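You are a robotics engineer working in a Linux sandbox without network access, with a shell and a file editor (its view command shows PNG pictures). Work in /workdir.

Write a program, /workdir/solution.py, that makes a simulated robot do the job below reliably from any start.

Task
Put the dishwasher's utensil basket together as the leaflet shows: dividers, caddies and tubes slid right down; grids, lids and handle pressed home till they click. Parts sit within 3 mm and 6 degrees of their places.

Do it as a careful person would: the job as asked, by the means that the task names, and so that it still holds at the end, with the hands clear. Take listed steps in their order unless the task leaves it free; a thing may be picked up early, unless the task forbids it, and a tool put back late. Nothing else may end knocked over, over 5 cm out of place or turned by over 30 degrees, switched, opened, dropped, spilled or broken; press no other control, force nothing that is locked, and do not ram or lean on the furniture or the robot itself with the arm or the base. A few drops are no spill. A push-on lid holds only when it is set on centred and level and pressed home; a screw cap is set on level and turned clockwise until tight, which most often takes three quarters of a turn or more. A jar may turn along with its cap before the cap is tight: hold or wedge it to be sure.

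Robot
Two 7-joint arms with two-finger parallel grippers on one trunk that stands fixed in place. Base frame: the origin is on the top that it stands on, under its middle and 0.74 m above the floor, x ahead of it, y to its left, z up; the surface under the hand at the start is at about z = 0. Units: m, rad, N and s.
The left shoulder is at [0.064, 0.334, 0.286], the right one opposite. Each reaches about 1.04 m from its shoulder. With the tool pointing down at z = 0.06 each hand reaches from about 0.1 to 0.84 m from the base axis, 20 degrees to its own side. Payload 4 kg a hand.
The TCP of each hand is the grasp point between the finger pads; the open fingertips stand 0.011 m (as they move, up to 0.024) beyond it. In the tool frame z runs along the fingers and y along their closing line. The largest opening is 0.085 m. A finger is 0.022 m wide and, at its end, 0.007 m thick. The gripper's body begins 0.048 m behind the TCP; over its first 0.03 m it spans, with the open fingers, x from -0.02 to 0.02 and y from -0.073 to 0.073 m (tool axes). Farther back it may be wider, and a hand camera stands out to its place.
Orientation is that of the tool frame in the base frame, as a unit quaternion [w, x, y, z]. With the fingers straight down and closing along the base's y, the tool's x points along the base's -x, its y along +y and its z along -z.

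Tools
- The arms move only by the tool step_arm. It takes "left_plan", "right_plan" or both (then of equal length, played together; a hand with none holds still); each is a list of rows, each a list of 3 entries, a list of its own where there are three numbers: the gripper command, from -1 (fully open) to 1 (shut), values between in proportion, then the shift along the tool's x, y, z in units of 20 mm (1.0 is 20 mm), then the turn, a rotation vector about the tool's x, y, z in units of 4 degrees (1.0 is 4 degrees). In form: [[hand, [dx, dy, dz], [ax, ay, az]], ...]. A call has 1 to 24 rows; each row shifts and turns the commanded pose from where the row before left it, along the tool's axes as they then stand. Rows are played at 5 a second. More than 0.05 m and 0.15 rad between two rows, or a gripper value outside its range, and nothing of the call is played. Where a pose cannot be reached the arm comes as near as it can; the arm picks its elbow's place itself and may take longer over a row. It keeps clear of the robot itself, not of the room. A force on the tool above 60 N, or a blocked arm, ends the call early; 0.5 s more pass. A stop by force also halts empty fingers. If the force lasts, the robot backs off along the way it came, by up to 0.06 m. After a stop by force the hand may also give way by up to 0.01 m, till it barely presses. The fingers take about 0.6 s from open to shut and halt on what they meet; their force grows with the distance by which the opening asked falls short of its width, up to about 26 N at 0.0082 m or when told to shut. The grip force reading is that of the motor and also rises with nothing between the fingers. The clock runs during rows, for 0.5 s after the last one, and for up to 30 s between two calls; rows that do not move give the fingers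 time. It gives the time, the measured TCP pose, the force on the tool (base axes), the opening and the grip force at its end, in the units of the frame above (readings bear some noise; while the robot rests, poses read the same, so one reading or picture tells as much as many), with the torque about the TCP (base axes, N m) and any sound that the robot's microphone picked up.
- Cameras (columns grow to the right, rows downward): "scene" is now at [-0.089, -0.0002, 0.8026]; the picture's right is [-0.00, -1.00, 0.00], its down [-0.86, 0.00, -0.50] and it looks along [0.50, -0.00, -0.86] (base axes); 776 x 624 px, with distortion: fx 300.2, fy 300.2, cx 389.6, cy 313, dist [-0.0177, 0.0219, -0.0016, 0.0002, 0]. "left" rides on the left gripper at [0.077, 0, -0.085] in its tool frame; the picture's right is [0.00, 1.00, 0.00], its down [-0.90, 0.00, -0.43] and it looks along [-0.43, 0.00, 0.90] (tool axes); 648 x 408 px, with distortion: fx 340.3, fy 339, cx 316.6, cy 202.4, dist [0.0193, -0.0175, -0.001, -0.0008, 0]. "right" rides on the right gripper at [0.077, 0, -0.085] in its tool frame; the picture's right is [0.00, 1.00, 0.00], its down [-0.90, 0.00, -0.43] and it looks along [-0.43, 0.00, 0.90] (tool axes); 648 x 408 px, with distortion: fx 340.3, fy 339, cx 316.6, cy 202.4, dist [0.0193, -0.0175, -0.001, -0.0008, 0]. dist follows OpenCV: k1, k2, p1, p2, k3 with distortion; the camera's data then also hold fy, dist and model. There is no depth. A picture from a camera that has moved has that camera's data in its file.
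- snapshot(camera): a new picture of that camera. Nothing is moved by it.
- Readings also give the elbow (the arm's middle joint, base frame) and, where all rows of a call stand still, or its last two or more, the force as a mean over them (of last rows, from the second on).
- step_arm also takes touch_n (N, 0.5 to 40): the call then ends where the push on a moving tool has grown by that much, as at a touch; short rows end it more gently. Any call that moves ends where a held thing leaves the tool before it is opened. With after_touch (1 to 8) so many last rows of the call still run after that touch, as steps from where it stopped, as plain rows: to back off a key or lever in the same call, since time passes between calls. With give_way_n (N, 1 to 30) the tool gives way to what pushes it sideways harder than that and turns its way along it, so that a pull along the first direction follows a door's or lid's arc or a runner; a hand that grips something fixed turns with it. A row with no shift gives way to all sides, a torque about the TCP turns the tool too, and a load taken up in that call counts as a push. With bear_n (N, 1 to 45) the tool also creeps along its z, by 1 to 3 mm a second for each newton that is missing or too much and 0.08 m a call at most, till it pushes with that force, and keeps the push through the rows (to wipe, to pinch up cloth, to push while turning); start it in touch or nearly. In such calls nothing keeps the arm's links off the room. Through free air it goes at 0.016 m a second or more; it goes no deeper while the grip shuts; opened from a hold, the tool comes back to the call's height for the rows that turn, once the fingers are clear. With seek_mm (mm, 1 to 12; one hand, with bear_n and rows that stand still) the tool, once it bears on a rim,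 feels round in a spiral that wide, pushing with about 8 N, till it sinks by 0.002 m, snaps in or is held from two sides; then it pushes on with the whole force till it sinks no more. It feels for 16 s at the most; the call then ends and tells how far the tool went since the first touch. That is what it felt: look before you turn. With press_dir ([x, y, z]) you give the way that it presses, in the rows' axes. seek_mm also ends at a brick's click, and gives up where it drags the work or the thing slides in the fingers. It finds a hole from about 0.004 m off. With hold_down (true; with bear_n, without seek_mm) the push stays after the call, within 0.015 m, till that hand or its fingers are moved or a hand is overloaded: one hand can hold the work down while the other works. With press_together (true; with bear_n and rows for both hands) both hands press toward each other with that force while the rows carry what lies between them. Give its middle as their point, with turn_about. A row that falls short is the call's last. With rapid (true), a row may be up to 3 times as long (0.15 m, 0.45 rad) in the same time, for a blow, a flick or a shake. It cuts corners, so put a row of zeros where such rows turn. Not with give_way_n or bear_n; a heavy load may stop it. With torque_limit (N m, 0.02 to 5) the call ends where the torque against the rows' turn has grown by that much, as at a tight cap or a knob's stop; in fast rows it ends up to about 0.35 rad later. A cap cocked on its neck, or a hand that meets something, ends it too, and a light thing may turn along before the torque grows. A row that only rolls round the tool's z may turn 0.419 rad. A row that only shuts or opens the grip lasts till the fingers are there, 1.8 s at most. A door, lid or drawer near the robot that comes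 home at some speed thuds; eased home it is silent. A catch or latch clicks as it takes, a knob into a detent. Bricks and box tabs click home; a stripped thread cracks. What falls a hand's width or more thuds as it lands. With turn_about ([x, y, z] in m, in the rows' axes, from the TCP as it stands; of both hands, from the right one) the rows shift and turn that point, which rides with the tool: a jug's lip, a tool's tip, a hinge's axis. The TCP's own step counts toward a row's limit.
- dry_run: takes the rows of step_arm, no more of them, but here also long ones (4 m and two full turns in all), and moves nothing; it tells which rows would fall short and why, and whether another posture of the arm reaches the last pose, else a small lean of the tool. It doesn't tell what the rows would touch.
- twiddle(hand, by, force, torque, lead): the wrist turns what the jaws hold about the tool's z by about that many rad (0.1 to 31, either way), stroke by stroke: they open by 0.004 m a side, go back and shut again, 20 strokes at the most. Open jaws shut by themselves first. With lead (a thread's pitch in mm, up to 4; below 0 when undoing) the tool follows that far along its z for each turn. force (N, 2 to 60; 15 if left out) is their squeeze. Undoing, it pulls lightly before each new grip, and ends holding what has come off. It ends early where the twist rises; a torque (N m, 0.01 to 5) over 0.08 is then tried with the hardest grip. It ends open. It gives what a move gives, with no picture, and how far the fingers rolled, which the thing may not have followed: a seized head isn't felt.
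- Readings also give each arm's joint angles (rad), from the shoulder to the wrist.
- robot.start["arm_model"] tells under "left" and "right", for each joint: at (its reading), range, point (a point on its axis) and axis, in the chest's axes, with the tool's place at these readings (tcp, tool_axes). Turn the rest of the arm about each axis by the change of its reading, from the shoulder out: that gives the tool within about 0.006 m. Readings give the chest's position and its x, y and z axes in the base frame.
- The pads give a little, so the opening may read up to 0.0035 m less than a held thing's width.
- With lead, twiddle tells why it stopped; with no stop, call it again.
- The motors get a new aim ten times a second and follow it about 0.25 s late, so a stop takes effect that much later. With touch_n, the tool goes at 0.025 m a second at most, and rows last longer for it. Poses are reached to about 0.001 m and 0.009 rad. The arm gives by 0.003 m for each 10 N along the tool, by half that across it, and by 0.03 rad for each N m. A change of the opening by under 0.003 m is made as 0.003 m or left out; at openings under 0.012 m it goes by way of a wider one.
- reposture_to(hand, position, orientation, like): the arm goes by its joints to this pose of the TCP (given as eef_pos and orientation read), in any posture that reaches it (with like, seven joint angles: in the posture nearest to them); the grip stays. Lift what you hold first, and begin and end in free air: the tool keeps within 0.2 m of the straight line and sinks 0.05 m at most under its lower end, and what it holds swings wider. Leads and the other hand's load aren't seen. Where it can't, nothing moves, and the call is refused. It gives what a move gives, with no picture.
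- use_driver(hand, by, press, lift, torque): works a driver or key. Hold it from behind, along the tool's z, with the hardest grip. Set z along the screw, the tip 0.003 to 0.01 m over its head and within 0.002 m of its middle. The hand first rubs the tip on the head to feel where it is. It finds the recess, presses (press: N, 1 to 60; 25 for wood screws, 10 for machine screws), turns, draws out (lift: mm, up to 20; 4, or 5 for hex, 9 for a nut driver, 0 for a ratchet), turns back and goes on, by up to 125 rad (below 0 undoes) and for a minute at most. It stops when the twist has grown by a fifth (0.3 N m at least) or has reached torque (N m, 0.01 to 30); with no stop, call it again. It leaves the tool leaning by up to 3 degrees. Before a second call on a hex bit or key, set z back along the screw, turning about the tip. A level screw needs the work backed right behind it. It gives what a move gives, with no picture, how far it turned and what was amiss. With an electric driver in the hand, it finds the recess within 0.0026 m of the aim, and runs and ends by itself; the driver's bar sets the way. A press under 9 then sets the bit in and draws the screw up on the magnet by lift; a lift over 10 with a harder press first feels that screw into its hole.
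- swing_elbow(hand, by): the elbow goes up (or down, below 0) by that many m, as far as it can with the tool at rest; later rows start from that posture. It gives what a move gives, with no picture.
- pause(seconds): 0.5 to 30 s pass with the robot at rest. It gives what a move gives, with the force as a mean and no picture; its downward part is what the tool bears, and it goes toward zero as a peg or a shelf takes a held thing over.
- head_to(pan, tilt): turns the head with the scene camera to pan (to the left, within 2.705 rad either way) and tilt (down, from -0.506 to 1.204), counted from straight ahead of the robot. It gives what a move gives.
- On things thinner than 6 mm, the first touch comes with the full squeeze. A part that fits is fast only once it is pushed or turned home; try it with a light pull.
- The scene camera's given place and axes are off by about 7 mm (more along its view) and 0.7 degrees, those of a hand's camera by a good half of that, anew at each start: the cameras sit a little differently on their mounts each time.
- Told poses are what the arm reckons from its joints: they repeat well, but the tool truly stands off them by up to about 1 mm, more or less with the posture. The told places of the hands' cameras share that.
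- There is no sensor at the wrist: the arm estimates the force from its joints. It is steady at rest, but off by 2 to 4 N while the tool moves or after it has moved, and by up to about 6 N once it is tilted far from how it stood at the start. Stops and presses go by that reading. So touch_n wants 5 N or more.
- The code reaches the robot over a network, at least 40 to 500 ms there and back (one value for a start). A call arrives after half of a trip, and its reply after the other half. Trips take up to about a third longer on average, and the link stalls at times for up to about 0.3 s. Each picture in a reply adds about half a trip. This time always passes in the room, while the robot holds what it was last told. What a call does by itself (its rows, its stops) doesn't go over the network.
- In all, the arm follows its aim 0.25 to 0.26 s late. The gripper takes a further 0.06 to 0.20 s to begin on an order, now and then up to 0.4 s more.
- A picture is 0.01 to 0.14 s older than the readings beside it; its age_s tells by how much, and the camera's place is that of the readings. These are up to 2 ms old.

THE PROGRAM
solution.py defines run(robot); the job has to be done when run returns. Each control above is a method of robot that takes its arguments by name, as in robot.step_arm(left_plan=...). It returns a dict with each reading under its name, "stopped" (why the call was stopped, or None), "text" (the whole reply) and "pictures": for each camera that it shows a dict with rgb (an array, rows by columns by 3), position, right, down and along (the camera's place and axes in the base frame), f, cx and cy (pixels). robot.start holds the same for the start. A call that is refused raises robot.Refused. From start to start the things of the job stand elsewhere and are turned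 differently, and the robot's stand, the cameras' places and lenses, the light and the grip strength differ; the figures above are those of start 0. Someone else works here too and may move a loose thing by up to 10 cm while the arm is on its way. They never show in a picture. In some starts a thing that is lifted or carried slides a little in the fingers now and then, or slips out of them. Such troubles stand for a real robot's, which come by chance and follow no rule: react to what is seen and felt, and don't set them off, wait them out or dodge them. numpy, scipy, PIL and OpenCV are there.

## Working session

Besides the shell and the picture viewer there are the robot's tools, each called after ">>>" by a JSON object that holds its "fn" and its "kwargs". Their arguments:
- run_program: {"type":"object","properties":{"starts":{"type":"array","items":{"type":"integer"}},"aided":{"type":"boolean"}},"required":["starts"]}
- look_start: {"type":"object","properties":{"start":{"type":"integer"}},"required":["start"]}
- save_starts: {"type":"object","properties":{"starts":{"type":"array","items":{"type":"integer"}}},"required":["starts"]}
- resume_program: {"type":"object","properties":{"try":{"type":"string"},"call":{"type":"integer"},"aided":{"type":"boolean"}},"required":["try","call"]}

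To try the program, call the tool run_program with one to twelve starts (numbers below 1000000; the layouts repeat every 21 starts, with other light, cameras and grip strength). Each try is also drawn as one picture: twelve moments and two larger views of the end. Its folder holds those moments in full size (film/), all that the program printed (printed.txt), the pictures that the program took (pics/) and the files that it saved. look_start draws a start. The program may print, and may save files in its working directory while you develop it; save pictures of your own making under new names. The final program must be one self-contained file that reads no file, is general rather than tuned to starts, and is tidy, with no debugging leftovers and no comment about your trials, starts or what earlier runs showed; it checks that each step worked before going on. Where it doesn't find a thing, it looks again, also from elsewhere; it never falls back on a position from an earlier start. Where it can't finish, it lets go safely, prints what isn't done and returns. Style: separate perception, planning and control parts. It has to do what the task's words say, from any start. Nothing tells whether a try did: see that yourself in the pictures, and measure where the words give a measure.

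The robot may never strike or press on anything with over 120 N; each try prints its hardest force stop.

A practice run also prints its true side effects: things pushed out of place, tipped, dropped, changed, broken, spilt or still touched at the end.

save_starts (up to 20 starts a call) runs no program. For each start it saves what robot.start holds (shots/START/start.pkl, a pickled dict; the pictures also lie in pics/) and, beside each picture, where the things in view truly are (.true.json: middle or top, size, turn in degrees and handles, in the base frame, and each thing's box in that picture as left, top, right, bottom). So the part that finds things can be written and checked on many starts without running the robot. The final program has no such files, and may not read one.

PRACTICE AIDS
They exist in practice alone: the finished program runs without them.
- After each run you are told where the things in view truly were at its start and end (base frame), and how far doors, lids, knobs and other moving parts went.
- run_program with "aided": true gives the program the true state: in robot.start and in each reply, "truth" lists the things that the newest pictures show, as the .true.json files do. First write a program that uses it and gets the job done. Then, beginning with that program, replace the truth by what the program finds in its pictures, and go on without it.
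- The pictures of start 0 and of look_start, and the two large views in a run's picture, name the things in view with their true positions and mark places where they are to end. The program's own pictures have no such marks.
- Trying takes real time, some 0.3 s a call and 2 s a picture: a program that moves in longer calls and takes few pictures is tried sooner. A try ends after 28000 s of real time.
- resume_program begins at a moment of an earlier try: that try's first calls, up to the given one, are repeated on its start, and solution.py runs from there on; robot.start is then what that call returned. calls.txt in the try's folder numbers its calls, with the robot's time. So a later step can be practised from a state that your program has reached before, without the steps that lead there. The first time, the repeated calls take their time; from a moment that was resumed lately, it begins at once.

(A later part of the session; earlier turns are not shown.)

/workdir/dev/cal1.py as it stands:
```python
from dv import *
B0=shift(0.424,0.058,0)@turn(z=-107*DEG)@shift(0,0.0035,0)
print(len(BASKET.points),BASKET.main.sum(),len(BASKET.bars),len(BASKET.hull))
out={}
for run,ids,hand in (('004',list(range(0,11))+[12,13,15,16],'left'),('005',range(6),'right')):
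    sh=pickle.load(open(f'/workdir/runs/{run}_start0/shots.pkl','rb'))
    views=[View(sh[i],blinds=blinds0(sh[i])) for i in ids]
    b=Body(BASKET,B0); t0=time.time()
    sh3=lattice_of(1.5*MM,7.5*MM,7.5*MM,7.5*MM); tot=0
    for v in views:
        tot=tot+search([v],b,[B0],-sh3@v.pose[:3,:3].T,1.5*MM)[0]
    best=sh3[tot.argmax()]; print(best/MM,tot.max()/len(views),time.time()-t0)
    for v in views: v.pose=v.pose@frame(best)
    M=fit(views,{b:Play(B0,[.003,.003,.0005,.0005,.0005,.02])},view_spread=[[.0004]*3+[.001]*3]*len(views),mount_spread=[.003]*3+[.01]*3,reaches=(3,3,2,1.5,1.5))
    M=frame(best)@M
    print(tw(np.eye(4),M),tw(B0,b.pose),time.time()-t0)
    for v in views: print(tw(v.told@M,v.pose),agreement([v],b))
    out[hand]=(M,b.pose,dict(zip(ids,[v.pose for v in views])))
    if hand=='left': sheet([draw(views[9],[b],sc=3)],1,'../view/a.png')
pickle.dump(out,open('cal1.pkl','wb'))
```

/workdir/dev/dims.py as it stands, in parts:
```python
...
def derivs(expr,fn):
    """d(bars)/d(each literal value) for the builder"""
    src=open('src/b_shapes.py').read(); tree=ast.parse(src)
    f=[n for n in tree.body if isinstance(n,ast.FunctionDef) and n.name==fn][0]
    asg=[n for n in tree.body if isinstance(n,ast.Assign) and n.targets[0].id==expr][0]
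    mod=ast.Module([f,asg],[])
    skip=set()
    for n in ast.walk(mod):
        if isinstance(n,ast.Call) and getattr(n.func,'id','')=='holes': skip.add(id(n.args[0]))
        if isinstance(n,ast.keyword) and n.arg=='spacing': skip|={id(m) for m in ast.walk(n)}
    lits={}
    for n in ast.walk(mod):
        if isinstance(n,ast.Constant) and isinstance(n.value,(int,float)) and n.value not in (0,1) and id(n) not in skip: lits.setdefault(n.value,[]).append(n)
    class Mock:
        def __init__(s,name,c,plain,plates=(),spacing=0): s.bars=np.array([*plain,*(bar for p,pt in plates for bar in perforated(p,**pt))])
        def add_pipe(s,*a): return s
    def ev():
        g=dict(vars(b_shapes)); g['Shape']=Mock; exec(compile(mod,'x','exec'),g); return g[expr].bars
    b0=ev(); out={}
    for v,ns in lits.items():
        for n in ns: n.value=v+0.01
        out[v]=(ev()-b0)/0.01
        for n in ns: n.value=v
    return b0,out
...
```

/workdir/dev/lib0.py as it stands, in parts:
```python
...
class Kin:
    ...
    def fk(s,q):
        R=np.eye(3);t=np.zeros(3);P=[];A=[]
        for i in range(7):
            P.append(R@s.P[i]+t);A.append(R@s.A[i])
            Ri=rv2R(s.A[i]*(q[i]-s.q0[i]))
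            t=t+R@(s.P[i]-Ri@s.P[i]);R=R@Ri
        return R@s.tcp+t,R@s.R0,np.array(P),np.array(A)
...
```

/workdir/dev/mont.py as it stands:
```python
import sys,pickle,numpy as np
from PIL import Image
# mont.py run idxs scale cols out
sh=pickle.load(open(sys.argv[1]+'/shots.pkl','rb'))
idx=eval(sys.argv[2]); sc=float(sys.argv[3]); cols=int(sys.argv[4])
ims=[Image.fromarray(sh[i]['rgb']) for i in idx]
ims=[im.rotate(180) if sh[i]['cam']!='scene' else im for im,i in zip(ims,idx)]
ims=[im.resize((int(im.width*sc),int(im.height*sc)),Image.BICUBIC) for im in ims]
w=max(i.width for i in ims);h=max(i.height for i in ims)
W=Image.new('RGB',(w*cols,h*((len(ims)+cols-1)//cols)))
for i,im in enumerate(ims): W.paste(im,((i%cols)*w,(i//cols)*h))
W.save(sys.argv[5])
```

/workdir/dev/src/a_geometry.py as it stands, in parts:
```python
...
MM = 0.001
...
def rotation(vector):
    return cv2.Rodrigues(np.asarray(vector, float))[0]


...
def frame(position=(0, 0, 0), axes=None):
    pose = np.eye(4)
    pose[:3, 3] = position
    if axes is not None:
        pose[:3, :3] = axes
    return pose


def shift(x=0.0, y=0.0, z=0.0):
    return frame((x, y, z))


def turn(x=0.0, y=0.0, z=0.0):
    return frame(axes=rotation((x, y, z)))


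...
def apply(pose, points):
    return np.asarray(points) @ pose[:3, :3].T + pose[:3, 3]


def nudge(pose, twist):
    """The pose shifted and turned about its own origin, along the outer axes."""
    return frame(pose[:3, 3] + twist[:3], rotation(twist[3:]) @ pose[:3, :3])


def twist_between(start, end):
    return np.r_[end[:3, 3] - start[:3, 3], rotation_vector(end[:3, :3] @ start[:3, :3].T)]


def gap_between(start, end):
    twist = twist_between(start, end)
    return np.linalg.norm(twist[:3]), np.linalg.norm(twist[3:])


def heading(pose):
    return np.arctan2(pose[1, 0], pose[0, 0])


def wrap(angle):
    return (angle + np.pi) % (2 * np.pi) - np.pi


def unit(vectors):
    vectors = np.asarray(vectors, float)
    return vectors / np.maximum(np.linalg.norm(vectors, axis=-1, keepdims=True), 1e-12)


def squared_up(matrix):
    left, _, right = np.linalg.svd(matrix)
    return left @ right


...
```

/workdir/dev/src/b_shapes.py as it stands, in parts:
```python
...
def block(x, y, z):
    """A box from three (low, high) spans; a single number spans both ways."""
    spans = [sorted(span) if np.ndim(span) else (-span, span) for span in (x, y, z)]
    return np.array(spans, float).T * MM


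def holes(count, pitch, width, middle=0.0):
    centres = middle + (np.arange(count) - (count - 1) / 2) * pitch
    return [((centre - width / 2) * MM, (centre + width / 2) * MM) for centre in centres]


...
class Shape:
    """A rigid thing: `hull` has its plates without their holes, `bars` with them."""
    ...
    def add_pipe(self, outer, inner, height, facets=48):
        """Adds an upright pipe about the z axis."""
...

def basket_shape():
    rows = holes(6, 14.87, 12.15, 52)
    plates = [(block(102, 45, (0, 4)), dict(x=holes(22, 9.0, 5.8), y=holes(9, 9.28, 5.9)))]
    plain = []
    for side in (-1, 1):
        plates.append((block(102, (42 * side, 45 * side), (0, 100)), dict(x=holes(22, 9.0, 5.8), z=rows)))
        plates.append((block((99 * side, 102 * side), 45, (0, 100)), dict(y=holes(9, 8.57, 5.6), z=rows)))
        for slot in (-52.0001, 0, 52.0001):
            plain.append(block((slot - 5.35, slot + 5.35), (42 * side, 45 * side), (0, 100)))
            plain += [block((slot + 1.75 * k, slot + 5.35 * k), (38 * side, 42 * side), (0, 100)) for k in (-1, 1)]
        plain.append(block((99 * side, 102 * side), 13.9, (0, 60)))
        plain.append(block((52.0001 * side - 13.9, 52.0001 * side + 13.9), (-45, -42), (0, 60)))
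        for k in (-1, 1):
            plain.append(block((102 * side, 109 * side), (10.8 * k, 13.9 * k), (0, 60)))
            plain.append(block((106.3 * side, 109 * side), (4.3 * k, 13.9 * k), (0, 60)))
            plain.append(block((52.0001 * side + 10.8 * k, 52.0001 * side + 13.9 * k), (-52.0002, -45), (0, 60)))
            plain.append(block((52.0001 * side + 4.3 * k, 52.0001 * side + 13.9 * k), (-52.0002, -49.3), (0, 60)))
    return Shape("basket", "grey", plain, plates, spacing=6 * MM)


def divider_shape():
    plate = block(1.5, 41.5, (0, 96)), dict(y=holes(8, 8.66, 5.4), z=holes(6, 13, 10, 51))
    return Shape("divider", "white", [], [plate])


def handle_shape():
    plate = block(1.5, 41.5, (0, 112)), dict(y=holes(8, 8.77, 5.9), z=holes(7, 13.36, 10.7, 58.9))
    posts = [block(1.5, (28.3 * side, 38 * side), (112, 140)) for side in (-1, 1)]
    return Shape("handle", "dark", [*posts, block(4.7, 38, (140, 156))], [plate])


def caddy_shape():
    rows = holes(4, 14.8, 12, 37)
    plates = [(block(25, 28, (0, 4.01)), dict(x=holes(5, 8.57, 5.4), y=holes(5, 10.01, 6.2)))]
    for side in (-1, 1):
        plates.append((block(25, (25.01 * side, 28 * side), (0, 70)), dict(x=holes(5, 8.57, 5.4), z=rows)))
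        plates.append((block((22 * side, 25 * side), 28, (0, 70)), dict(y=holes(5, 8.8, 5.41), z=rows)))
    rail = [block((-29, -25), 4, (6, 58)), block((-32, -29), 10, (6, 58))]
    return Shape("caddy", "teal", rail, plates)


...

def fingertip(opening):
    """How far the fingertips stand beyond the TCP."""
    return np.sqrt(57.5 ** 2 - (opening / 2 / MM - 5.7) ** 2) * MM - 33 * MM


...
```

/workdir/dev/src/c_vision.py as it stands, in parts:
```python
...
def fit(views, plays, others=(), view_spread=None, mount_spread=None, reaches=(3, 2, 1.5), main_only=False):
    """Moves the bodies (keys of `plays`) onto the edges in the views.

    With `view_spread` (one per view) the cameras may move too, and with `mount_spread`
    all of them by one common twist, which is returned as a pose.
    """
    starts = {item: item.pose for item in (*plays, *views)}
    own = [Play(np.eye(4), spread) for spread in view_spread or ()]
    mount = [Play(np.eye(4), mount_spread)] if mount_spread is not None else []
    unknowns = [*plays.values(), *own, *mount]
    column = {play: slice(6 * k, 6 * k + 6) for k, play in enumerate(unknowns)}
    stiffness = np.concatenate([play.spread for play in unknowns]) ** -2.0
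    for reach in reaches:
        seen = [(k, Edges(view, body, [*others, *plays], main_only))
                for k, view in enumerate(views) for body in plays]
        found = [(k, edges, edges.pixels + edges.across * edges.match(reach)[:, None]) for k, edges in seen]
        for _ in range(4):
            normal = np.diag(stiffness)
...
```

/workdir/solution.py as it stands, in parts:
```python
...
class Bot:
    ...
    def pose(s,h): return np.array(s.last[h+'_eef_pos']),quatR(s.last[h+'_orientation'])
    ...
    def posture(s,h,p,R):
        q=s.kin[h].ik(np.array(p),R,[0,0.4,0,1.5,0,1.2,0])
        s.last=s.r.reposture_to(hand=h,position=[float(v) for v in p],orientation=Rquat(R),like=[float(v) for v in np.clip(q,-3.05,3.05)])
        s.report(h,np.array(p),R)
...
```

View /workdir/view/a.png

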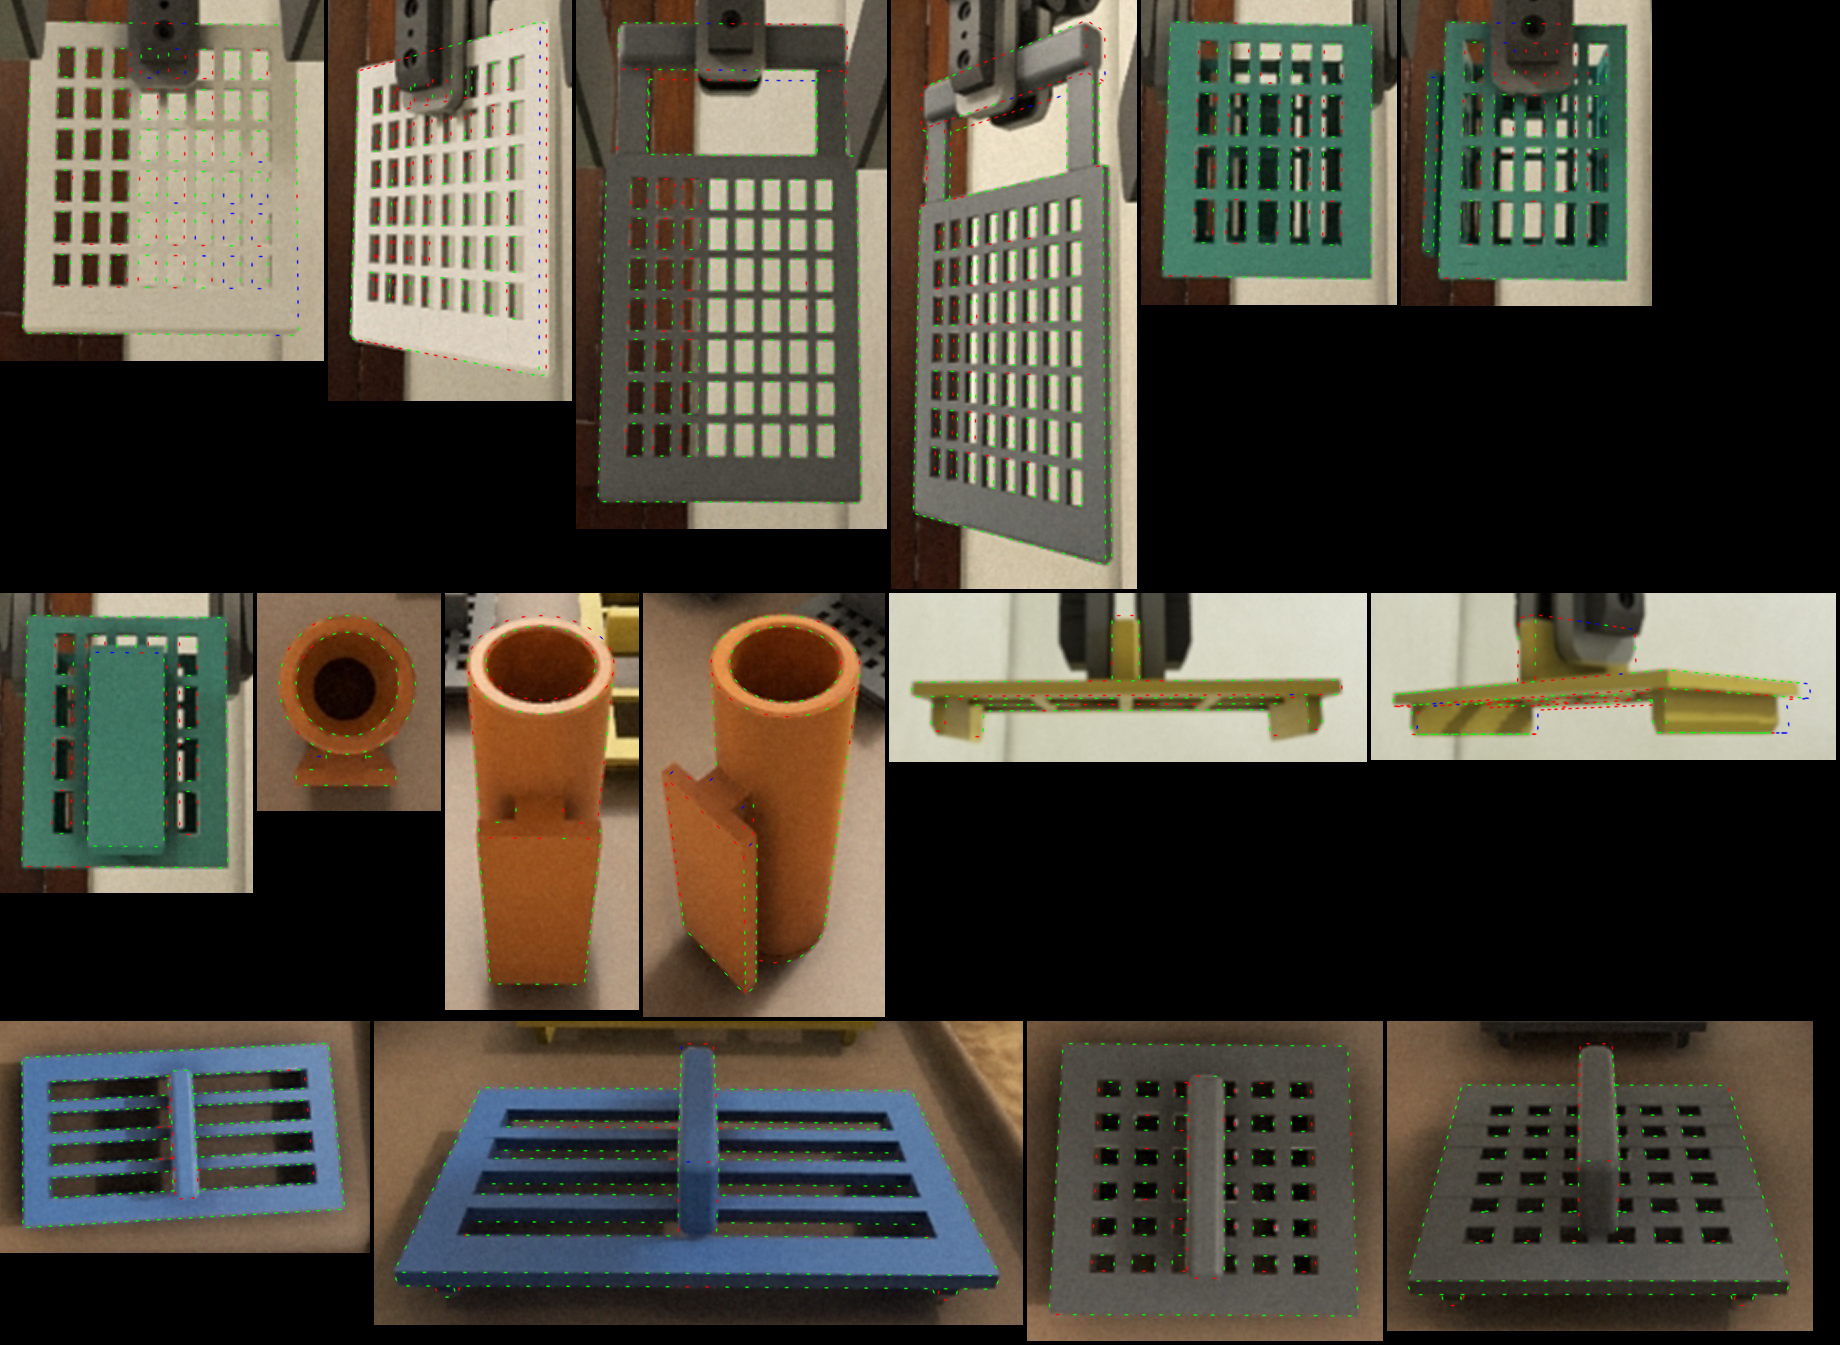

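```bash
cd /workdir/dev; python3 - <<'E'
p='src/b_shapes.py'; s=open(p).read()
a=s.index('def basket_shape'); b=s.index('def fingertip')
new='''def basket_shape():
    rows, columns = holes(6, 14.86, 12.2, 52), holes(22, 8.95, 5.6)
    plates = [(block(102, 45, (0, 4)), dict(x=columns, y=holes(9, 9.23, 5.6)))]
    plain = []
    for side in (-1, 1):
        plates.append((block(102, (42 * side, 45 * side), (0, 100)), dict(x=columns, z=rows)))
        plates.append((block((99 * side, 102 * side), 45, (0, 100)), dict(y=holes(9, 8.57, 5.6), z=rows)))
        for slot in (-52, 0, 52):
            plain.append(block((slot - 5.4, slot + 5.4), (42 * side, 45 * side), (0, 100)))
            plain += [block((slot + 1.8 * k, slot + 5.4 * k), (38 * side, 42 * side), (0, 100)) for k in (-1, 1)]
        front = 52 * side
        plain.append(block((99 * side, 102 * side), 13.8, (0, 60)))
        plain.append(block((front - 13.8, front + 13.8), (-45, -42), (0, 60)))
        for k in (-1, 1):
            plain.append(block((102 * side, 109.3 * side), (11 * k, 13.8 * k), (0, 60)))
            plain.append(block((106.5 * side, 109.3 * side), (4.3 * k, 13.8 * k), (0, 60)))
            plain.append(block((front + 11 * k, front + 13.8 * k), (-52.3, -45), (0, 60)))
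            plain.append(block((front + 4.3 * k, front + 13.8 * k), (-52.3, -49.5), (0, 60)))
    return Shape("basket", "grey", plain, plates, spacing=6 * MM)


def divider_shape():
    plate = block(1.5, 41.5, (0, 96)), dict(y=holes(8, 8.67, 5.4), z=holes(6, 12.85, 9.9, 51))
    return Shape("divider", "white", [], [plate])


def handle_shape():
    plate = block(1.5, 41.5, (0, 112.3)), dict(y=holes(8, 8.77, 5.9), z=holes(7, 13.4, 10.8, 59))
    posts = [block(1.5, (28.3 * side, 38 * side), (112.3, 140.2)) for side in (-1, 1)]
    return Shape("handle", "dark", [*posts, block(4.6, 38, (140.2, 156))], [plate])


def caddy_shape():
    rows, columns = holes(4, 14.77, 12, 37), holes(5, 8.57, 5.4)
    plates = [(block(25, 28, (0, 4)), dict(x=columns, y=holes(5, 9.76, 6.3)))]
    for side in (-1, 1):
        plates.append((block(25, (25 * side, 28 * side), (0, 70)), dict(x=columns, z=rows)))
        plates.append((block((22 * side, 25 * side), 28, (0, 70)), dict(y=columns, z=rows)))
    rail = [block((-29.2, -25), 4, (6, 59.5)), block((-32.3, -29.2), 10, (6, 59.5))]
    return Shape("caddy", "teal", rail, plates)


def tube_shape():
    rail = [block((-16.2, -11), 4, (6, 59.5)), block((-19.3, -16.2), 10, (6, 59.5))]
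    return Shape("tube", "orange", rail).add_pipe(12 * MM, 9 * MM, 80 * MM)


def cover_shape(name, colour, half_x, half_y, pattern):
    """A grid or lid: a plate with a fin on top and two skirts below."""
    skirts = [block(half_x - 3.7, ((half_y - 6.5) * side, (half_y - 3.5) * side), (0, 7)) for side in (-1, 1)]
    plate = block(half_x, half_y, (7, 10)), pattern
    return Shape(name, colour, [*skirts, block(16.5, 3, (10, 25))], [plate], spacing=3 * MM)


BASKET = basket_shape()
DIVIDER = divider_shape()
HANDLE = handle_shape()
CADDY = caddy_shape()
TUBE = tube_shape()
SPOON_GRID = cover_shape("spoon grid", "yellow", 23.5, 45, dict(x=holes(2, 17.9, 14.8), y=holes(4, 20, 17.3)))
FORK_GRID = cover_shape("fork grid", "blue", 23.5, 45, dict(x=holes(4, 9, 5.65), y=holes(1, 0, 75.8)))
LID = cover_shape("caddy lid", "dark", 25, 28, dict(x=holes(6, 6.5, 3.15), y=holes(6, 7.5, 4.45)))


'''
open(p,'w').write(s[:a]+new+s[b:])
E
python3 cal1.py | grep -v '^\[.*(' ; python3 mont.py ../runs/003_start0 "[0,1,2,3]" 1.4 2 ../view/a.png
```

```text
6376 1054 165 43
[ 3.  -1.5  4.5] 0.6496302353968109 0.5851671695709229
[ 1.1  -2.4   4.15 -0.16  0.29  0.14] [-0.54 -0.37  0.08 -0.04  0.01 -0.3 ] 1.5178883075714111
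[0.  0.  4.5] 0.6888433911958893 0.21828818321228027
[ 1.28  0.63  4.01  0.15 -0.33 -0.41] [-0.41  0.57 -0.03  0.01 -0.01 -0.47] 0.5652730464935303
```

View /workdir/view/a.png

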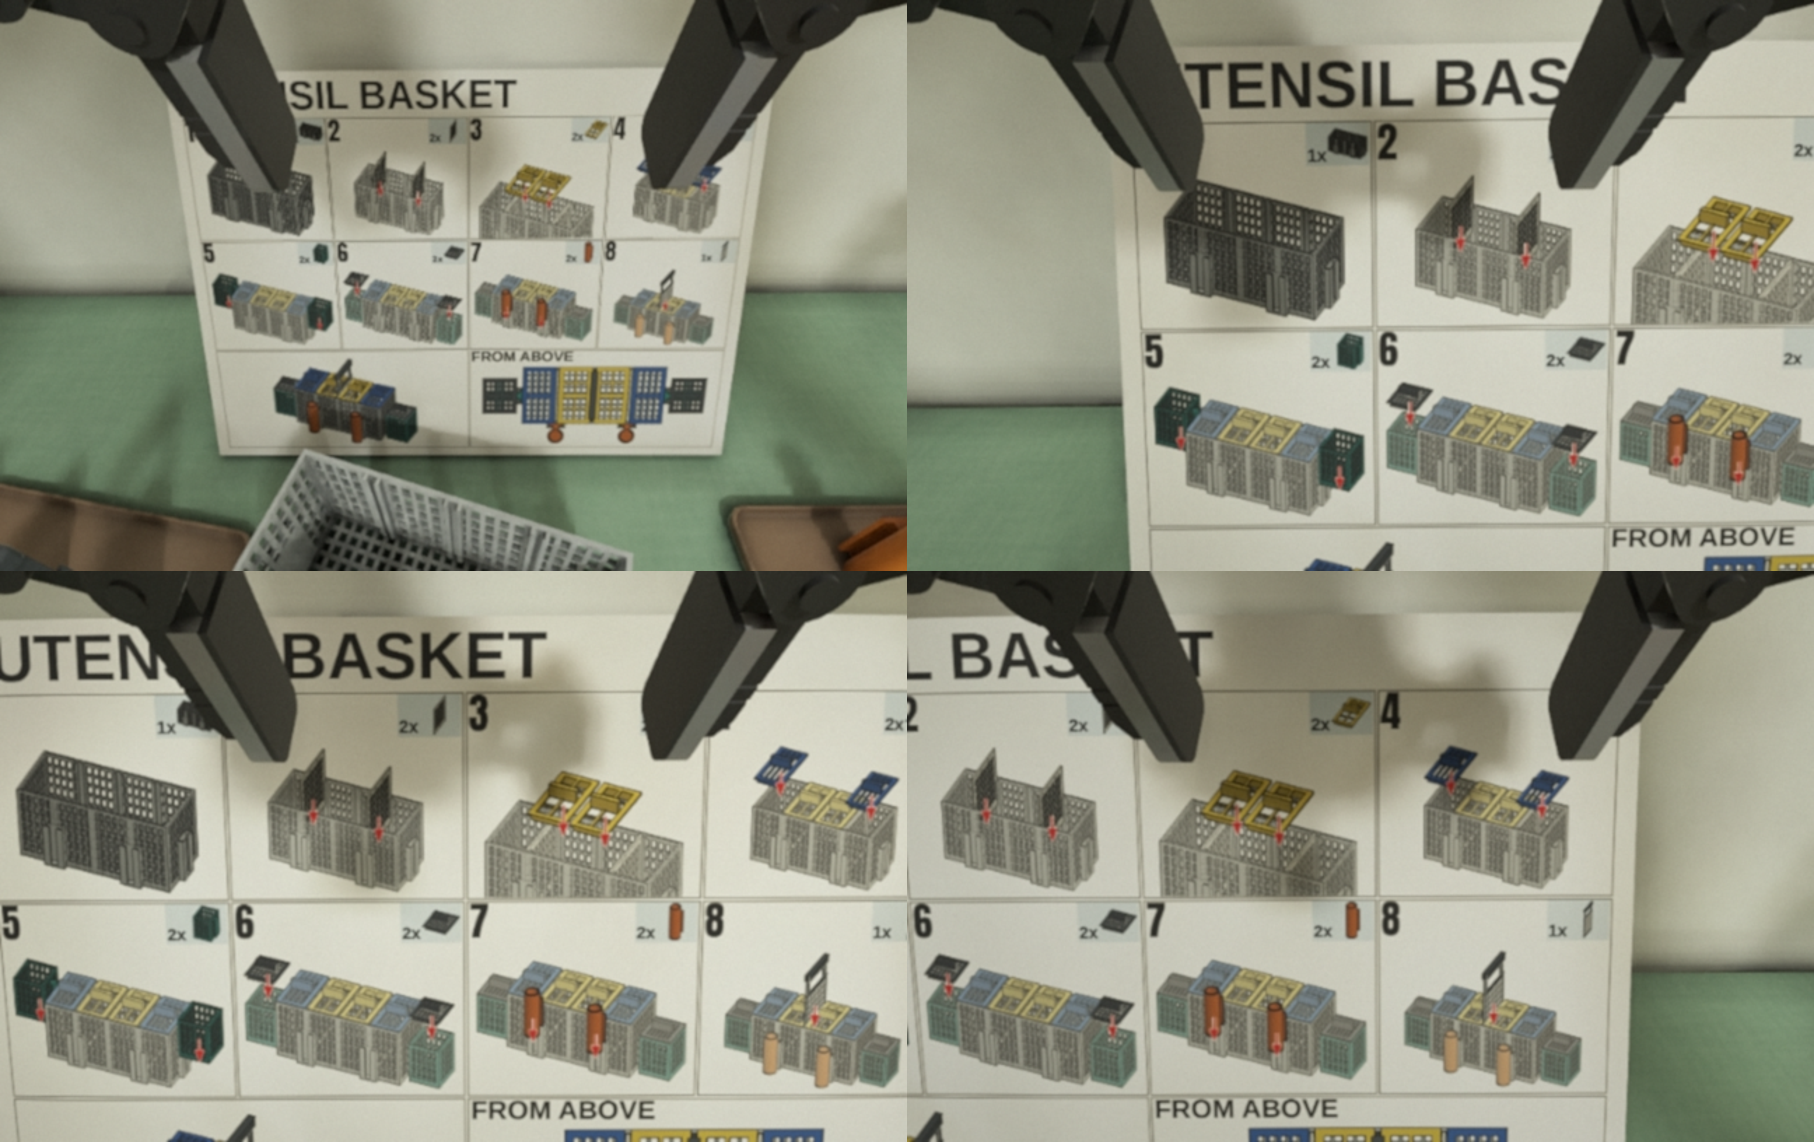

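```bash
cd /workdir/dev; python3 - <<'E'
import pickle,numpy as np
from lib0 import *
np.set_printoptions(suppress=True,precision=3,linewidth=150)
for st in (0,5):
  s=pickle.load(open(f'../shots/{st}/start.pkl','rb'))
  if st==0: print([k for k in s]); print({k:(v if k!='rgb' else 0) for k,v in s['pictures']['left'].items()})
  for h in ('left','right'):
    k=Kin(s['arm_model'][h],np.array(s['chest position']))
    p,R,P,A=k.fk(np.zeros(7)); print(h,k.rng.T,p,R.ravel()); print(np.c_[P,A]) if st==0 else None
E
cat ../runs/005_start0/calls.txt | head -20; ls ../runs/005_start0 ../runs/005_start0/film; python3 -c "
import json;print(json.load(open('/workdir/shots/0/pics/000_scene.true.json'))[:3])" | cut -c1-900
```

```text
['stopped', 'text', 'time_s', 'left_eef_pos', 'left_orientation', 'left_ft_force', 'left_moment', 'left_opening', 'left_gripper_force', 'left_joint angles', 'left_elbow', 'right_eef_pos', 'right_orientation', 'right_ft_force', 'right_moment', 'right_opening', 'right_gripper_force', 'right_joint angles', 'right_elbow', 'chest position', 'chest axes', 'head pan, tilt', 'pictures', 'arm_model']
{'position': array([ 0.381, -0.023,  0.459]), 'right': array([ 0.001,  1.   , -0.001]), 'down': array([ 0.902, -0.   ,  0.431]), 'along': array([ 0.431, -0.002, -0.902]), 'f': 340.3, 'cx': 316.6, 'cy': 202.4, 'fy': 339.0, 'dist': array([ 0.019, -0.018, -0.001, -0.001,  0.   ]), 'model': 'radial', 'age_s': 0.047, 'rgb': 0}
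left [[-3.054 -2.199 -3.054  0.035 -3.054 -2.042 -3.054]
 [ 3.054  2.199  3.054  2.531  3.054  2.042  3.054]] [0.06  0.329 1.33 ] [-1.  0. -0. -0. -1. -0. -0. -0.  1.]
[[ 0.06   0.33   0.157  0.     0.    -1.   ]
 [ 0.06   0.335  0.286 -0.     1.     0.   ]
 [ 0.06   0.342  0.496 -0.     0.     1.   ]
 [ 0.06   0.335  0.706 -0.     1.    -0.   ]
 [ 0.06   0.329  0.915 -0.    -0.     1.   ]
 [ 0.06   0.329  1.021 -0.     1.     0.   ]
 [ 0.06   0.329  1.188 -0.    -0.     1.   ]]
right [[-3.054 -2.199 -3.054  0.035 -3.054 -2.042 -3.054]
 [ 3.054  2.199  3.054  2.531  3.054  2.042  3.054]] [ 0.06  -0.329  1.33 ] [-1. -0. -0.  0. -1. -0. -0. -0.  1.]
[[ 0.06  -0.33   0.157  0.     0.     1.   ]
 [ 0.06  -0.335  0.286  0.     1.     0.   ]
 [ 0.06  -0.342  0.496  0.    -0.    -1.   ]
 [ 0.06  -0.335  0.706  0.     1.    -0.   ]
 [ 0.06  -0.329  0.915  0.     0.    -1.   ]
 [ 0.06  -0.329  1.021  0.     1.     0.   ]
 [ 0.06  -0.329  1.188  0.     0.    -1.   ]]
left [[-3.054 -2.199 -3.054  0.035 -3.054 -2.042 -3.054]
 [ 3.054  2.199  3.054  2.531  3.054  2.042  3.054]] [0.06  0.329 1.33 ] [-1. -0. -0.  0. -1. -0. -0. -0.  1.]
right [[-3.054 -2.199 -3.054  0.035 -3.054 -2.042 -3.054]
 [ 3.054  2.199  3.054  2.531  3.054  2.042  3.054]] [ 0.06  -0.328  1.33 ] [-1. -0. -0.  0. -1. -0. -0. -0.  1.]
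1 4.1 s reposture_to
2 17.8 s reposture_to
3 19.5 s step_arm
4 19.7 s snapshot
5 21.0 s step_arm
6 21.3 s snapshot
7 24.7 s step_arm
8 24.9 s snapshot
9 28.3 s step_arm
10 28.5 s snapshot
11 29.9 s step_arm
12 30.1 s snapshot
13 33.5 s step_arm
14 33.7 s snapshot
15 44.7 s reposture_to
16 54.9 s reposture_to
17 55.0 s snapshot
18 56.5 s reposture_to
19 58.4 s step_arm
20 58.6 s snapshot
../runs/005_start0:
calls.txt
film
film.png
pics
printed.txt
shots.pkl
solution.py

../runs/005_start0/film:
00_0s.png
01_30s.png
02_55s.png
03_67s.png
04_83s.png
05_100s.png
06_117s.png
07_141s.png
08_167s.png
09_199s.png
10_225s.png
11_264s.pngTraceback (most recent call last):
  File "<string>", line 2, in <module>
    import json;print(json.load(open('/workdir/shots/0/pics/000_scene.true.json'))[:3])
                      ~~~~~~~~~~~~~~~~~~~~~~~~~~~~~~~~~~~~~~~~~~~~~~~~~~~~~~~~~~~~^^^^
KeyError: slice(None, 3, None)
```

```bash
cd /workdir/dev; python3 - <<'E'
p='src/a_geometry.py'; s=open(p).read()
s+='''

def separation(pose, boxes, other_pose, other_boxes):
    """Least gap between two sets of boxes; below zero where they overlap."""
    own, other = pose[:3, :3], other_pose[:3, :3]
    axes = np.vstack([own.T, other.T, np.cross(own.T[:, None], other.T[None]).reshape(9, 3)])
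    axes = unit(axes[np.linalg.norm(axes, axis=1) > 1e-3])
    middles = [apply(p, b.mean(1)) @ axes.T for p, b in ((pose, boxes), (other_pose, other_boxes))]
    radii = [(b[:, 1] - b[:, 0]) / 2 @ np.abs(axes @ r).T for r, b in ((own, boxes), (other, other_boxes))]
    return (np.abs(middles[0][:, None] - middles[1]) - radii[0][:, None] - radii[1]).max(2).min()


def blend(start, end, share):
    return nudge(start, share * twist_between(start, end))
'''
open(p,'w').write(s)
p='src/c_vision.py'; s=open(p).read()
s=s.replace("unknowns = [*plays.values(), *own, *mount]","unknowns = [*dict.fromkeys(plays.values()), *own, *mount]")
open(p,'w').write(s)
E
cat > build.py <<'E'
"""build.py [extra files]: concatenates src/*.py (and development extras) into solution.py"""
import sys,glob,re
files=sorted(glob.glob('/workdir/dev/src/*.py'))+sys.argv[1:]
parts=[]
for f in files:
    t=''.join(l for l in open(f) if not l.rstrip().endswith('#DEV')).strip('\n')
    parts.append(t)
open('/workdir/solution.py','w').write('\n\n\n'.join(parts)+'\n')
print(sum(p.count('\n') for p in parts),'lines')
E
cat > src/e_kinematics.py <<'E'
from c_vision import *  #DEV


# ======================================================================
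# Planning: the arms' reach
# ======================================================================

DOWN = turn(y=np.pi)


def euler_zyz(matrix):
    tilt = np.arctan2(np.hypot(matrix[0, 2], matrix[1, 2]), matrix[2, 2])
    first = np.arctan2(matrix[1, 2], matrix[0, 2])
    rest = rotation((0, -tilt, 0)) @ rotation((0, 0, -first)) @ matrix
    last = heading(rest)
    return np.array([first, tilt, last]), np.array([wrap(first + np.pi), -tilt, wrap(last + np.pi)])


class Kinematics:
    """One arm, as a ball shoulder, an elbow and a ball wrist."""

    def __init__(self, model, chest):
        self.at, self.limits = np.array(model["at"]), np.array(model["range"])
        self.points = apply(chest, model["point"])
        self.axes = unit(model["axis"]) @ chest[:3, :3].T
        self.tool = chest @ frame(model["tcp"], squared_up(np.transpose(model["tool_axes"])))
        self.upright, points, axes = self.forward(np.zeros(7))
        self.signs = np.sign(axes.sum(1))
        self.shoulder = np.r_[points[0, :2], points[1, 2]]
        self.upper, self.fore, self.hand = np.diff([*points[1::2, 2], self.upright[2, 3]])

    def forward(self, joints):
        """The tool's pose, and a point on each joint's axis and its direction."""
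        carried, points, axes = np.eye(4), [], []
        for point, axis, angle in zip(self.points, self.axes, joints - self.at):
            points.append(apply(carried, point))
            axes.append(carried[:3, :3] @ axis)
            spin = rotation(axis * angle)
            carried = carried @ frame(point - spin @ point, spin)
        return carried @ self.tool, np.array(points), np.array(axes)

    def postures(self, pose, swivel):
        line = pose[:3, 3] - self.hand * pose[:3, 2] - self.shoulder
        cosine = (line @ line - self.upper ** 2 - self.fore ** 2) / (2 * self.upper * self.fore)
        if not -1 < cosine < np.cos(0.45):
            return
        elbow, bearing = np.arccos(cosine), np.arctan2(line[1], line[0])
        pitch = np.arccos(unit(line)[2]) - np.arctan2(self.fore * np.sin(elbow), self.upper + self.fore * cosine)
        upper = rotation(unit(line) * swivel) @ rotation((0, 0, bearing)) @ rotation((0, pitch, 0))
        shoulder = min(euler_zyz(upper), key=lambda angles: abs(angles[2])) if swivel else (bearing, pitch, 0)
        fore = upper @ rotation((0, elbow, 0))
        for wrist in euler_zyz(fore.T @ pose[:3, :3] @ self.upright[:3, :3].T):
            yield np.r_[shoulder, elbow, wrist] * self.signs

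    def room(self, joints):
        """How far the joints are from their limits, the rolling ones counting for half."""
        return np.min(np.minimum(joints - self.limits[:, 0], self.limits[:, 1] - joints) / (2, 1, 2, 1, 2, 1, 2))

    def solve(self, pose, near=None):
        """Joints for the pose with the elbow up, or None; with `near`, only in that posture."""
        for swivel in (0, 0.3, -0.3):
            for joints in self.postures(pose, swivel):
                like = abs(joints[4]) < 2.0 if near is None else np.abs(joints - near)[4:].max() < 1.2
                if like and self.room(joints) > 0.04:
                    return joints
        return None

    def links(self, joints):
        """The upper arm and forearm as boxes."""
        _, points, axes = self.forward(joints)
        return [(frame(points[k], np.column_stack([axes[k], np.cross(along, axes[k]), along])),
                 block(55, 50, (-45, length / MM + 45))[None])
                for k, length in ((1, self.upper), (3, self.fore))
                for along in [axes[k + 1] * self.signs[k + 1]]]
E
cat > t3.py <<'E'
from dv import *
from e_kinematics import *
s=pickle.load(open('../shots/0/start.pkl','rb'))
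rng=np.random.default_rng(0)
for h in ('left','right'):
    k=Kinematics(s['arm_model'][h],frame(s['chest position'],np.transpose(s['chest axes'])))
    print(k.signs,k.shoulder,k.upper,k.fore,k.hand); E=[];t=time.time()
    for i in range(500):
        P=shift(*rng.uniform((.1,-.5,0),(.6,.5,.4)))@turn(z=rng.uniform(-3.14,3.14))@turn(y=rng.uniform(-.8,.8))@DOWN
        q=k.solve(P)
        if q is not None: E.append(np.r_[gap_between(k.forward(q)[0],P),q[2]])
    E=np.array(E); print(len(E),E.max(0)*1000,(E[:,2]!=0).sum(),time.time()-t)
    print(k.links(q if q is not None else np.zeros(7))[0][0])
E
python3 t3.py; python3 - <<'E'
import json
d=json.load(open('/workdir/shots/0/pics/000_scene.true.json')); print(type(d), str(d)[:1500])
E
cat ../runs/005_start0/printed.txt | tail -30
```

```text
[-1.  1.  1.  1.  1.  1.  1.] [0.06 0.33 0.29] 0.42071881915551373 0.31440412127978024 0.3095007574527733
323 [  14.78    0.44 1170.92] 20 0.1297290325164795
[[ 0.81 -0.51  0.28  0.06]
 [ 0.58  0.71 -0.39  0.33]
 [ 0.    0.49  0.87  0.29]
 [ 0.    0.    0.    1.  ]]
[ 1.  1. -1.  1. -1.  1. -1.] [ 0.06 -0.33  0.29] 0.420753941708415 0.31432204139935926 0.30950024028375633
340 [ 12.91   0.28 755.89] 20 0.13207006454467773
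[[-0.38 -0.9   0.23  0.06]
 [ 0.92 -0.37  0.09 -0.33]
 [ 0.    0.24  0.97  0.29]
 [ 0.    0.    0.    1.  ]]
<class 'dict'> {'time_s': 0.0, 'things': [{'name': 'utensil basket', 'centre': [0.424, 0.058, 0.05], 'size': [0.218, 0.097, 0.1], 'yaw': -107.0, 'tilt': 0, 'foot_top_z': [0.0, 0.1], 'box': [329, 261, 405, 319]}, {'name': 'basket divider', 'centre': [0.413, 0.401, 0.052], 'size': [0.003, 0.083, 0.096], 'yaw': -99.0, 'tilt': 0, 'foot_top_z': [0.004, 0.1], 'box': [242, 273, 266, 313]}, {'name': 'side caddy', 'centre': [0.273, 0.426, 0.039], 'size': [0.057, 0.056, 0.07], 'yaw': -96.0, 'tilt': 0, 'foot_top_z': [0.004, 0.074], 'box': [220, 322, 254, 352]}, {'name': 'chopstick tube', 'centre': [0.456, -0.24, 0.044], 'size': [0.031, 0.024, 0.08], 'yaw': -180.0, 'tilt': 0, 'foot_top_z': [0.004, 0.084], 'box': [456, 275, 470, 296]}, {'name': 'basket divider', 'centre': [0.401, 0.327, 0.052], 'size': [0.003, 0.083, 0.096], 'yaw': -99.0, 'tilt': 0, 'foot_top_z': [0.004, 0.1], 'box': [267, 276, 288, 316]}, {'name': 'side caddy', 'centre': [0.285, 0.279, 0.039], 'size': [0.057, 0.056, 0.07], 'yaw': 145.0, 'tilt': 0, 'foot_top_z': [0.004, 0.074], 'box': [271, 318, 304, 351]}, {'name': 'chopstick tube', 'centre': [0.456, -0.32, 0.044], 'size': [0.031, 0.024, 0.08], 'yaw': -180.0, 'tilt': 0, 'foot_top_z': [0.004, 0.084], 'box': [481, 276, 496, 296]}, {'name': 'caddy lid', 'centre': [0.36, -0.28, 0.017], 'size': [0.05, 0.056, 0.026], 'yaw': -90.0, 'tilt': 0, 'foot_top_z': [0.004, 0.03], 'box': [467, 308, 486, 324]}, {'name': 'fork grid', 'centre': [0.245, -0.202, 0.017], 'size': [0.047, 0.09, 0.026], 'yaw': 
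35 left [0.401 0.327 0.3  ] err [-0.3  0.1  0.3] [ 0.1  0.1 -0.1] [ 0.09  0.1   0.09  1.78 -0.01  1.26  0.16] t 188.0 [-1.2, -0.1, 1.1]
35 left [0.401 0.327 0.134] err [ 0.  -0.8 -0.9] [0.  0.  0.1] [ 0.01  0.34  0.    2.1  -0.    0.7   0.15] t 189.7 [-1.5, -0.3, 0.6]
35 left [0.401 0.327 0.104] err [0.8 0.4 0.3] [-0.2  0.1 -0.1] [ 0.    0.4   0.    2.14 -0.    0.6   0.16] t 191.5 [-2.2, -2.7, 0.1]
grip left 0.3 0.03 0.0 193.2
35 left [0.401 0.327 0.3  ] err [-1.3 -0.4  0.4] [-0.1 -0.3 -0.1] [ 0.    0.09 -0.    1.79 -0.    1.26  0.16] t 194.9 [-0.9, -2.5, 0.5]
35 left [0.388 0.252 0.3  ] err [-0.2 -0.7 -0.4] [-0.1 -0.2 -0.2] [ 0.14  0.09 -0.1   1.79  0.01  1.26 -0.08] t 196.4 [-1.6, -1.1, -0.3]
35 left [0.388 0.252 0.225] err [-0.2  1.   0.8] [0.4 0.3 0.4] [ 0.22  0.17 -0.01  1.95  0.01  1.02 -0.09] t 197.6 [-2.0, -1.3, 2.5]
36 left [0.388 0.252 0.165] err [ 0.  -0.7 -0.5] [-0.1  0.2 -0.1] [ 0.22  0.27 -0.02  2.07  0.    0.81 -0.08] t 199.3 [-1.9, -0.2, 0.8]
grip left 1 0.0099 26.0 201.3
38 left [0.388 0.252 0.3  ] err [-0.6 -0.4  0.3] [-0.2 -0.1 -0.1] [ 0.21  0.09 -0.02  1.79 -0.    1.26 -0.07] t 203.0 [-1.9, -1.1, -0.6]
39 left [0.43 0.07 0.41] err [ 0.4 -0.3 -0.1] [ 0.1 -0.1 -0.2] [ 0.58  0.34 -0.05  1.11  0.02  1.69 -0.62] t 205.9 [-1.9, 0.0, 1.2]
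40 left [0.43 0.07 0.41] err [-0.1  0.6 -0.3] [-0.2  0.2  0.1] [ 0.49  0.35 -0.19  1.11  0.06  1.69  0.12] t 208.2 [-0.3, -0.8, 0.2]
41 left [0.388 0.252 0.3  ] err [ 0.1  0.5 -0.4] [-0.1  0.1 -0.1] [ 0.22  0.09 -0.    1.79 -0.    1.26 -0.07] t 211.1 [-1.5, 0.0, -0.2]
41 left [0.388 0.252 0.195] err [0.2 0.2 0.1] [-0.1  0.  -0.1] [ 0.22  0.21 -0.01  2.02  0.    0.91 -0.07] t 212.4 [-2.1, -0.6, -0.4]
41 left [0.388 0.252 0.166] err [-0.4  0.1  0. ] [ 0.   0.  -0.1] [ 0.22  0.26 -0.01  2.07  0.    0.81 -0.08] t 214.3 [-1.8, -1.0, -0.2]
grip left 0.3 0.0296 0.0 215.8
41 left [0.388 0.252 0.3  ] err [-0.3 -0.7  0.2] [ 0.3 -0.   0.3] [ 0.22  0.09 -0.02  1.79  0.01  1.26 -0.09] t 217.5 [-1.7, -1.1, 0.8]
41 left [0.274 0.422 0.3  ] err [-0.4 -0.3  0.2] [-0.2 -0.2  0.2] [-0.38 -0.17  0.04  2.03  0.    1.27  2.08] t 224.6 [-0.8, -0.7, 1.5]
41 left [0.274 0.422 0.135] err [-0.2  0.  -0.2] [ 0.3  0.2 -0.2] [-0.37  0.13  0.04  2.41 -0.    0.61  2.09] t 226.3 [-1.6, -0.8, 0.7]
42 left [0.274 0.422 0.075] err [0.4 0.9 0. ] [-0.3 -0.1 -0.2] [-0.45  0.33 -0.03  2.5   0.01  0.31  2.09] t 227.8 [-1.6, -0.7, 0.8]
grip left 1 0.0559 26.1 229.8
44 left [0.274 0.422 0.3  ] err [ 0.7 -1.   0.6] [0.1 0.1 0.1] [-0.45 -0.16 -0.04  2.02 -0.    1.28  2.09] t 232.1 [-2.8, -0.1, 0.2]
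45 left [0.43 0.06 0.36] err [ 0.3 -0.6 -0.4] [-0.1  0.2  0.1] [ 0.6   0.35 -0.04  1.26  0.01  1.53  0.93] t 236.5 [-2.3, -1.3, 0.2]
46 left [0.43 0.06 0.36] err [-0.4  0.2 -0.1] [-0.  -0.1 -0.1] [ 0.8   0.35  0.27  1.27 -0.09  1.53 -0.55] t 240.1 [-0.8, -0.4, -0.4]
47 left [0.43 0.06 0.36] err [-0.9  0.   0.5] [-0.  -0.2 -0.2] [ 1.01  0.37  0.59  1.28 -0.2   1.55 -2.02] t 243.7 [-1.1, -0.5, 0.3]
48 left [0.274 0.422 0.3  ] err [0.1 0.1 0.1] [0.  0.  0.1] [-0.37 -0.16  0.03  2.03  0.    1.28  2.08] t 256.6 [-1.7, -0.8, 1.4]
48 left [0.274 0.422 0.105] err [ 0.2 -0.4 -0.1] [0.  0.  0.2] [-0.42  0.22 -0.02  2.46  0.01  0.46  2.07] t 258.3 [-0.7, -0.1, -0.9]
48 left [0.274 0.422 0.076] err [-0.5  0.4  0. ] [ 0.   0.  -0.3] [-0.43  0.33 -0.02  2.5   0.02  0.31  2.08] t 260.1 [-1.3, -0.9, 1.1]
grip left -1 0.0847 0.1 261.7
48 left [0.274 0.422 0.3  ] err [ 0.  -0.8 -0.4] [ 0.2 -0.1  0.2] [-0.44 -0.17 -0.02  2.03 -0.    1.27  2.09] t 263.6 [-1.0, -2.8, 0.1]
```

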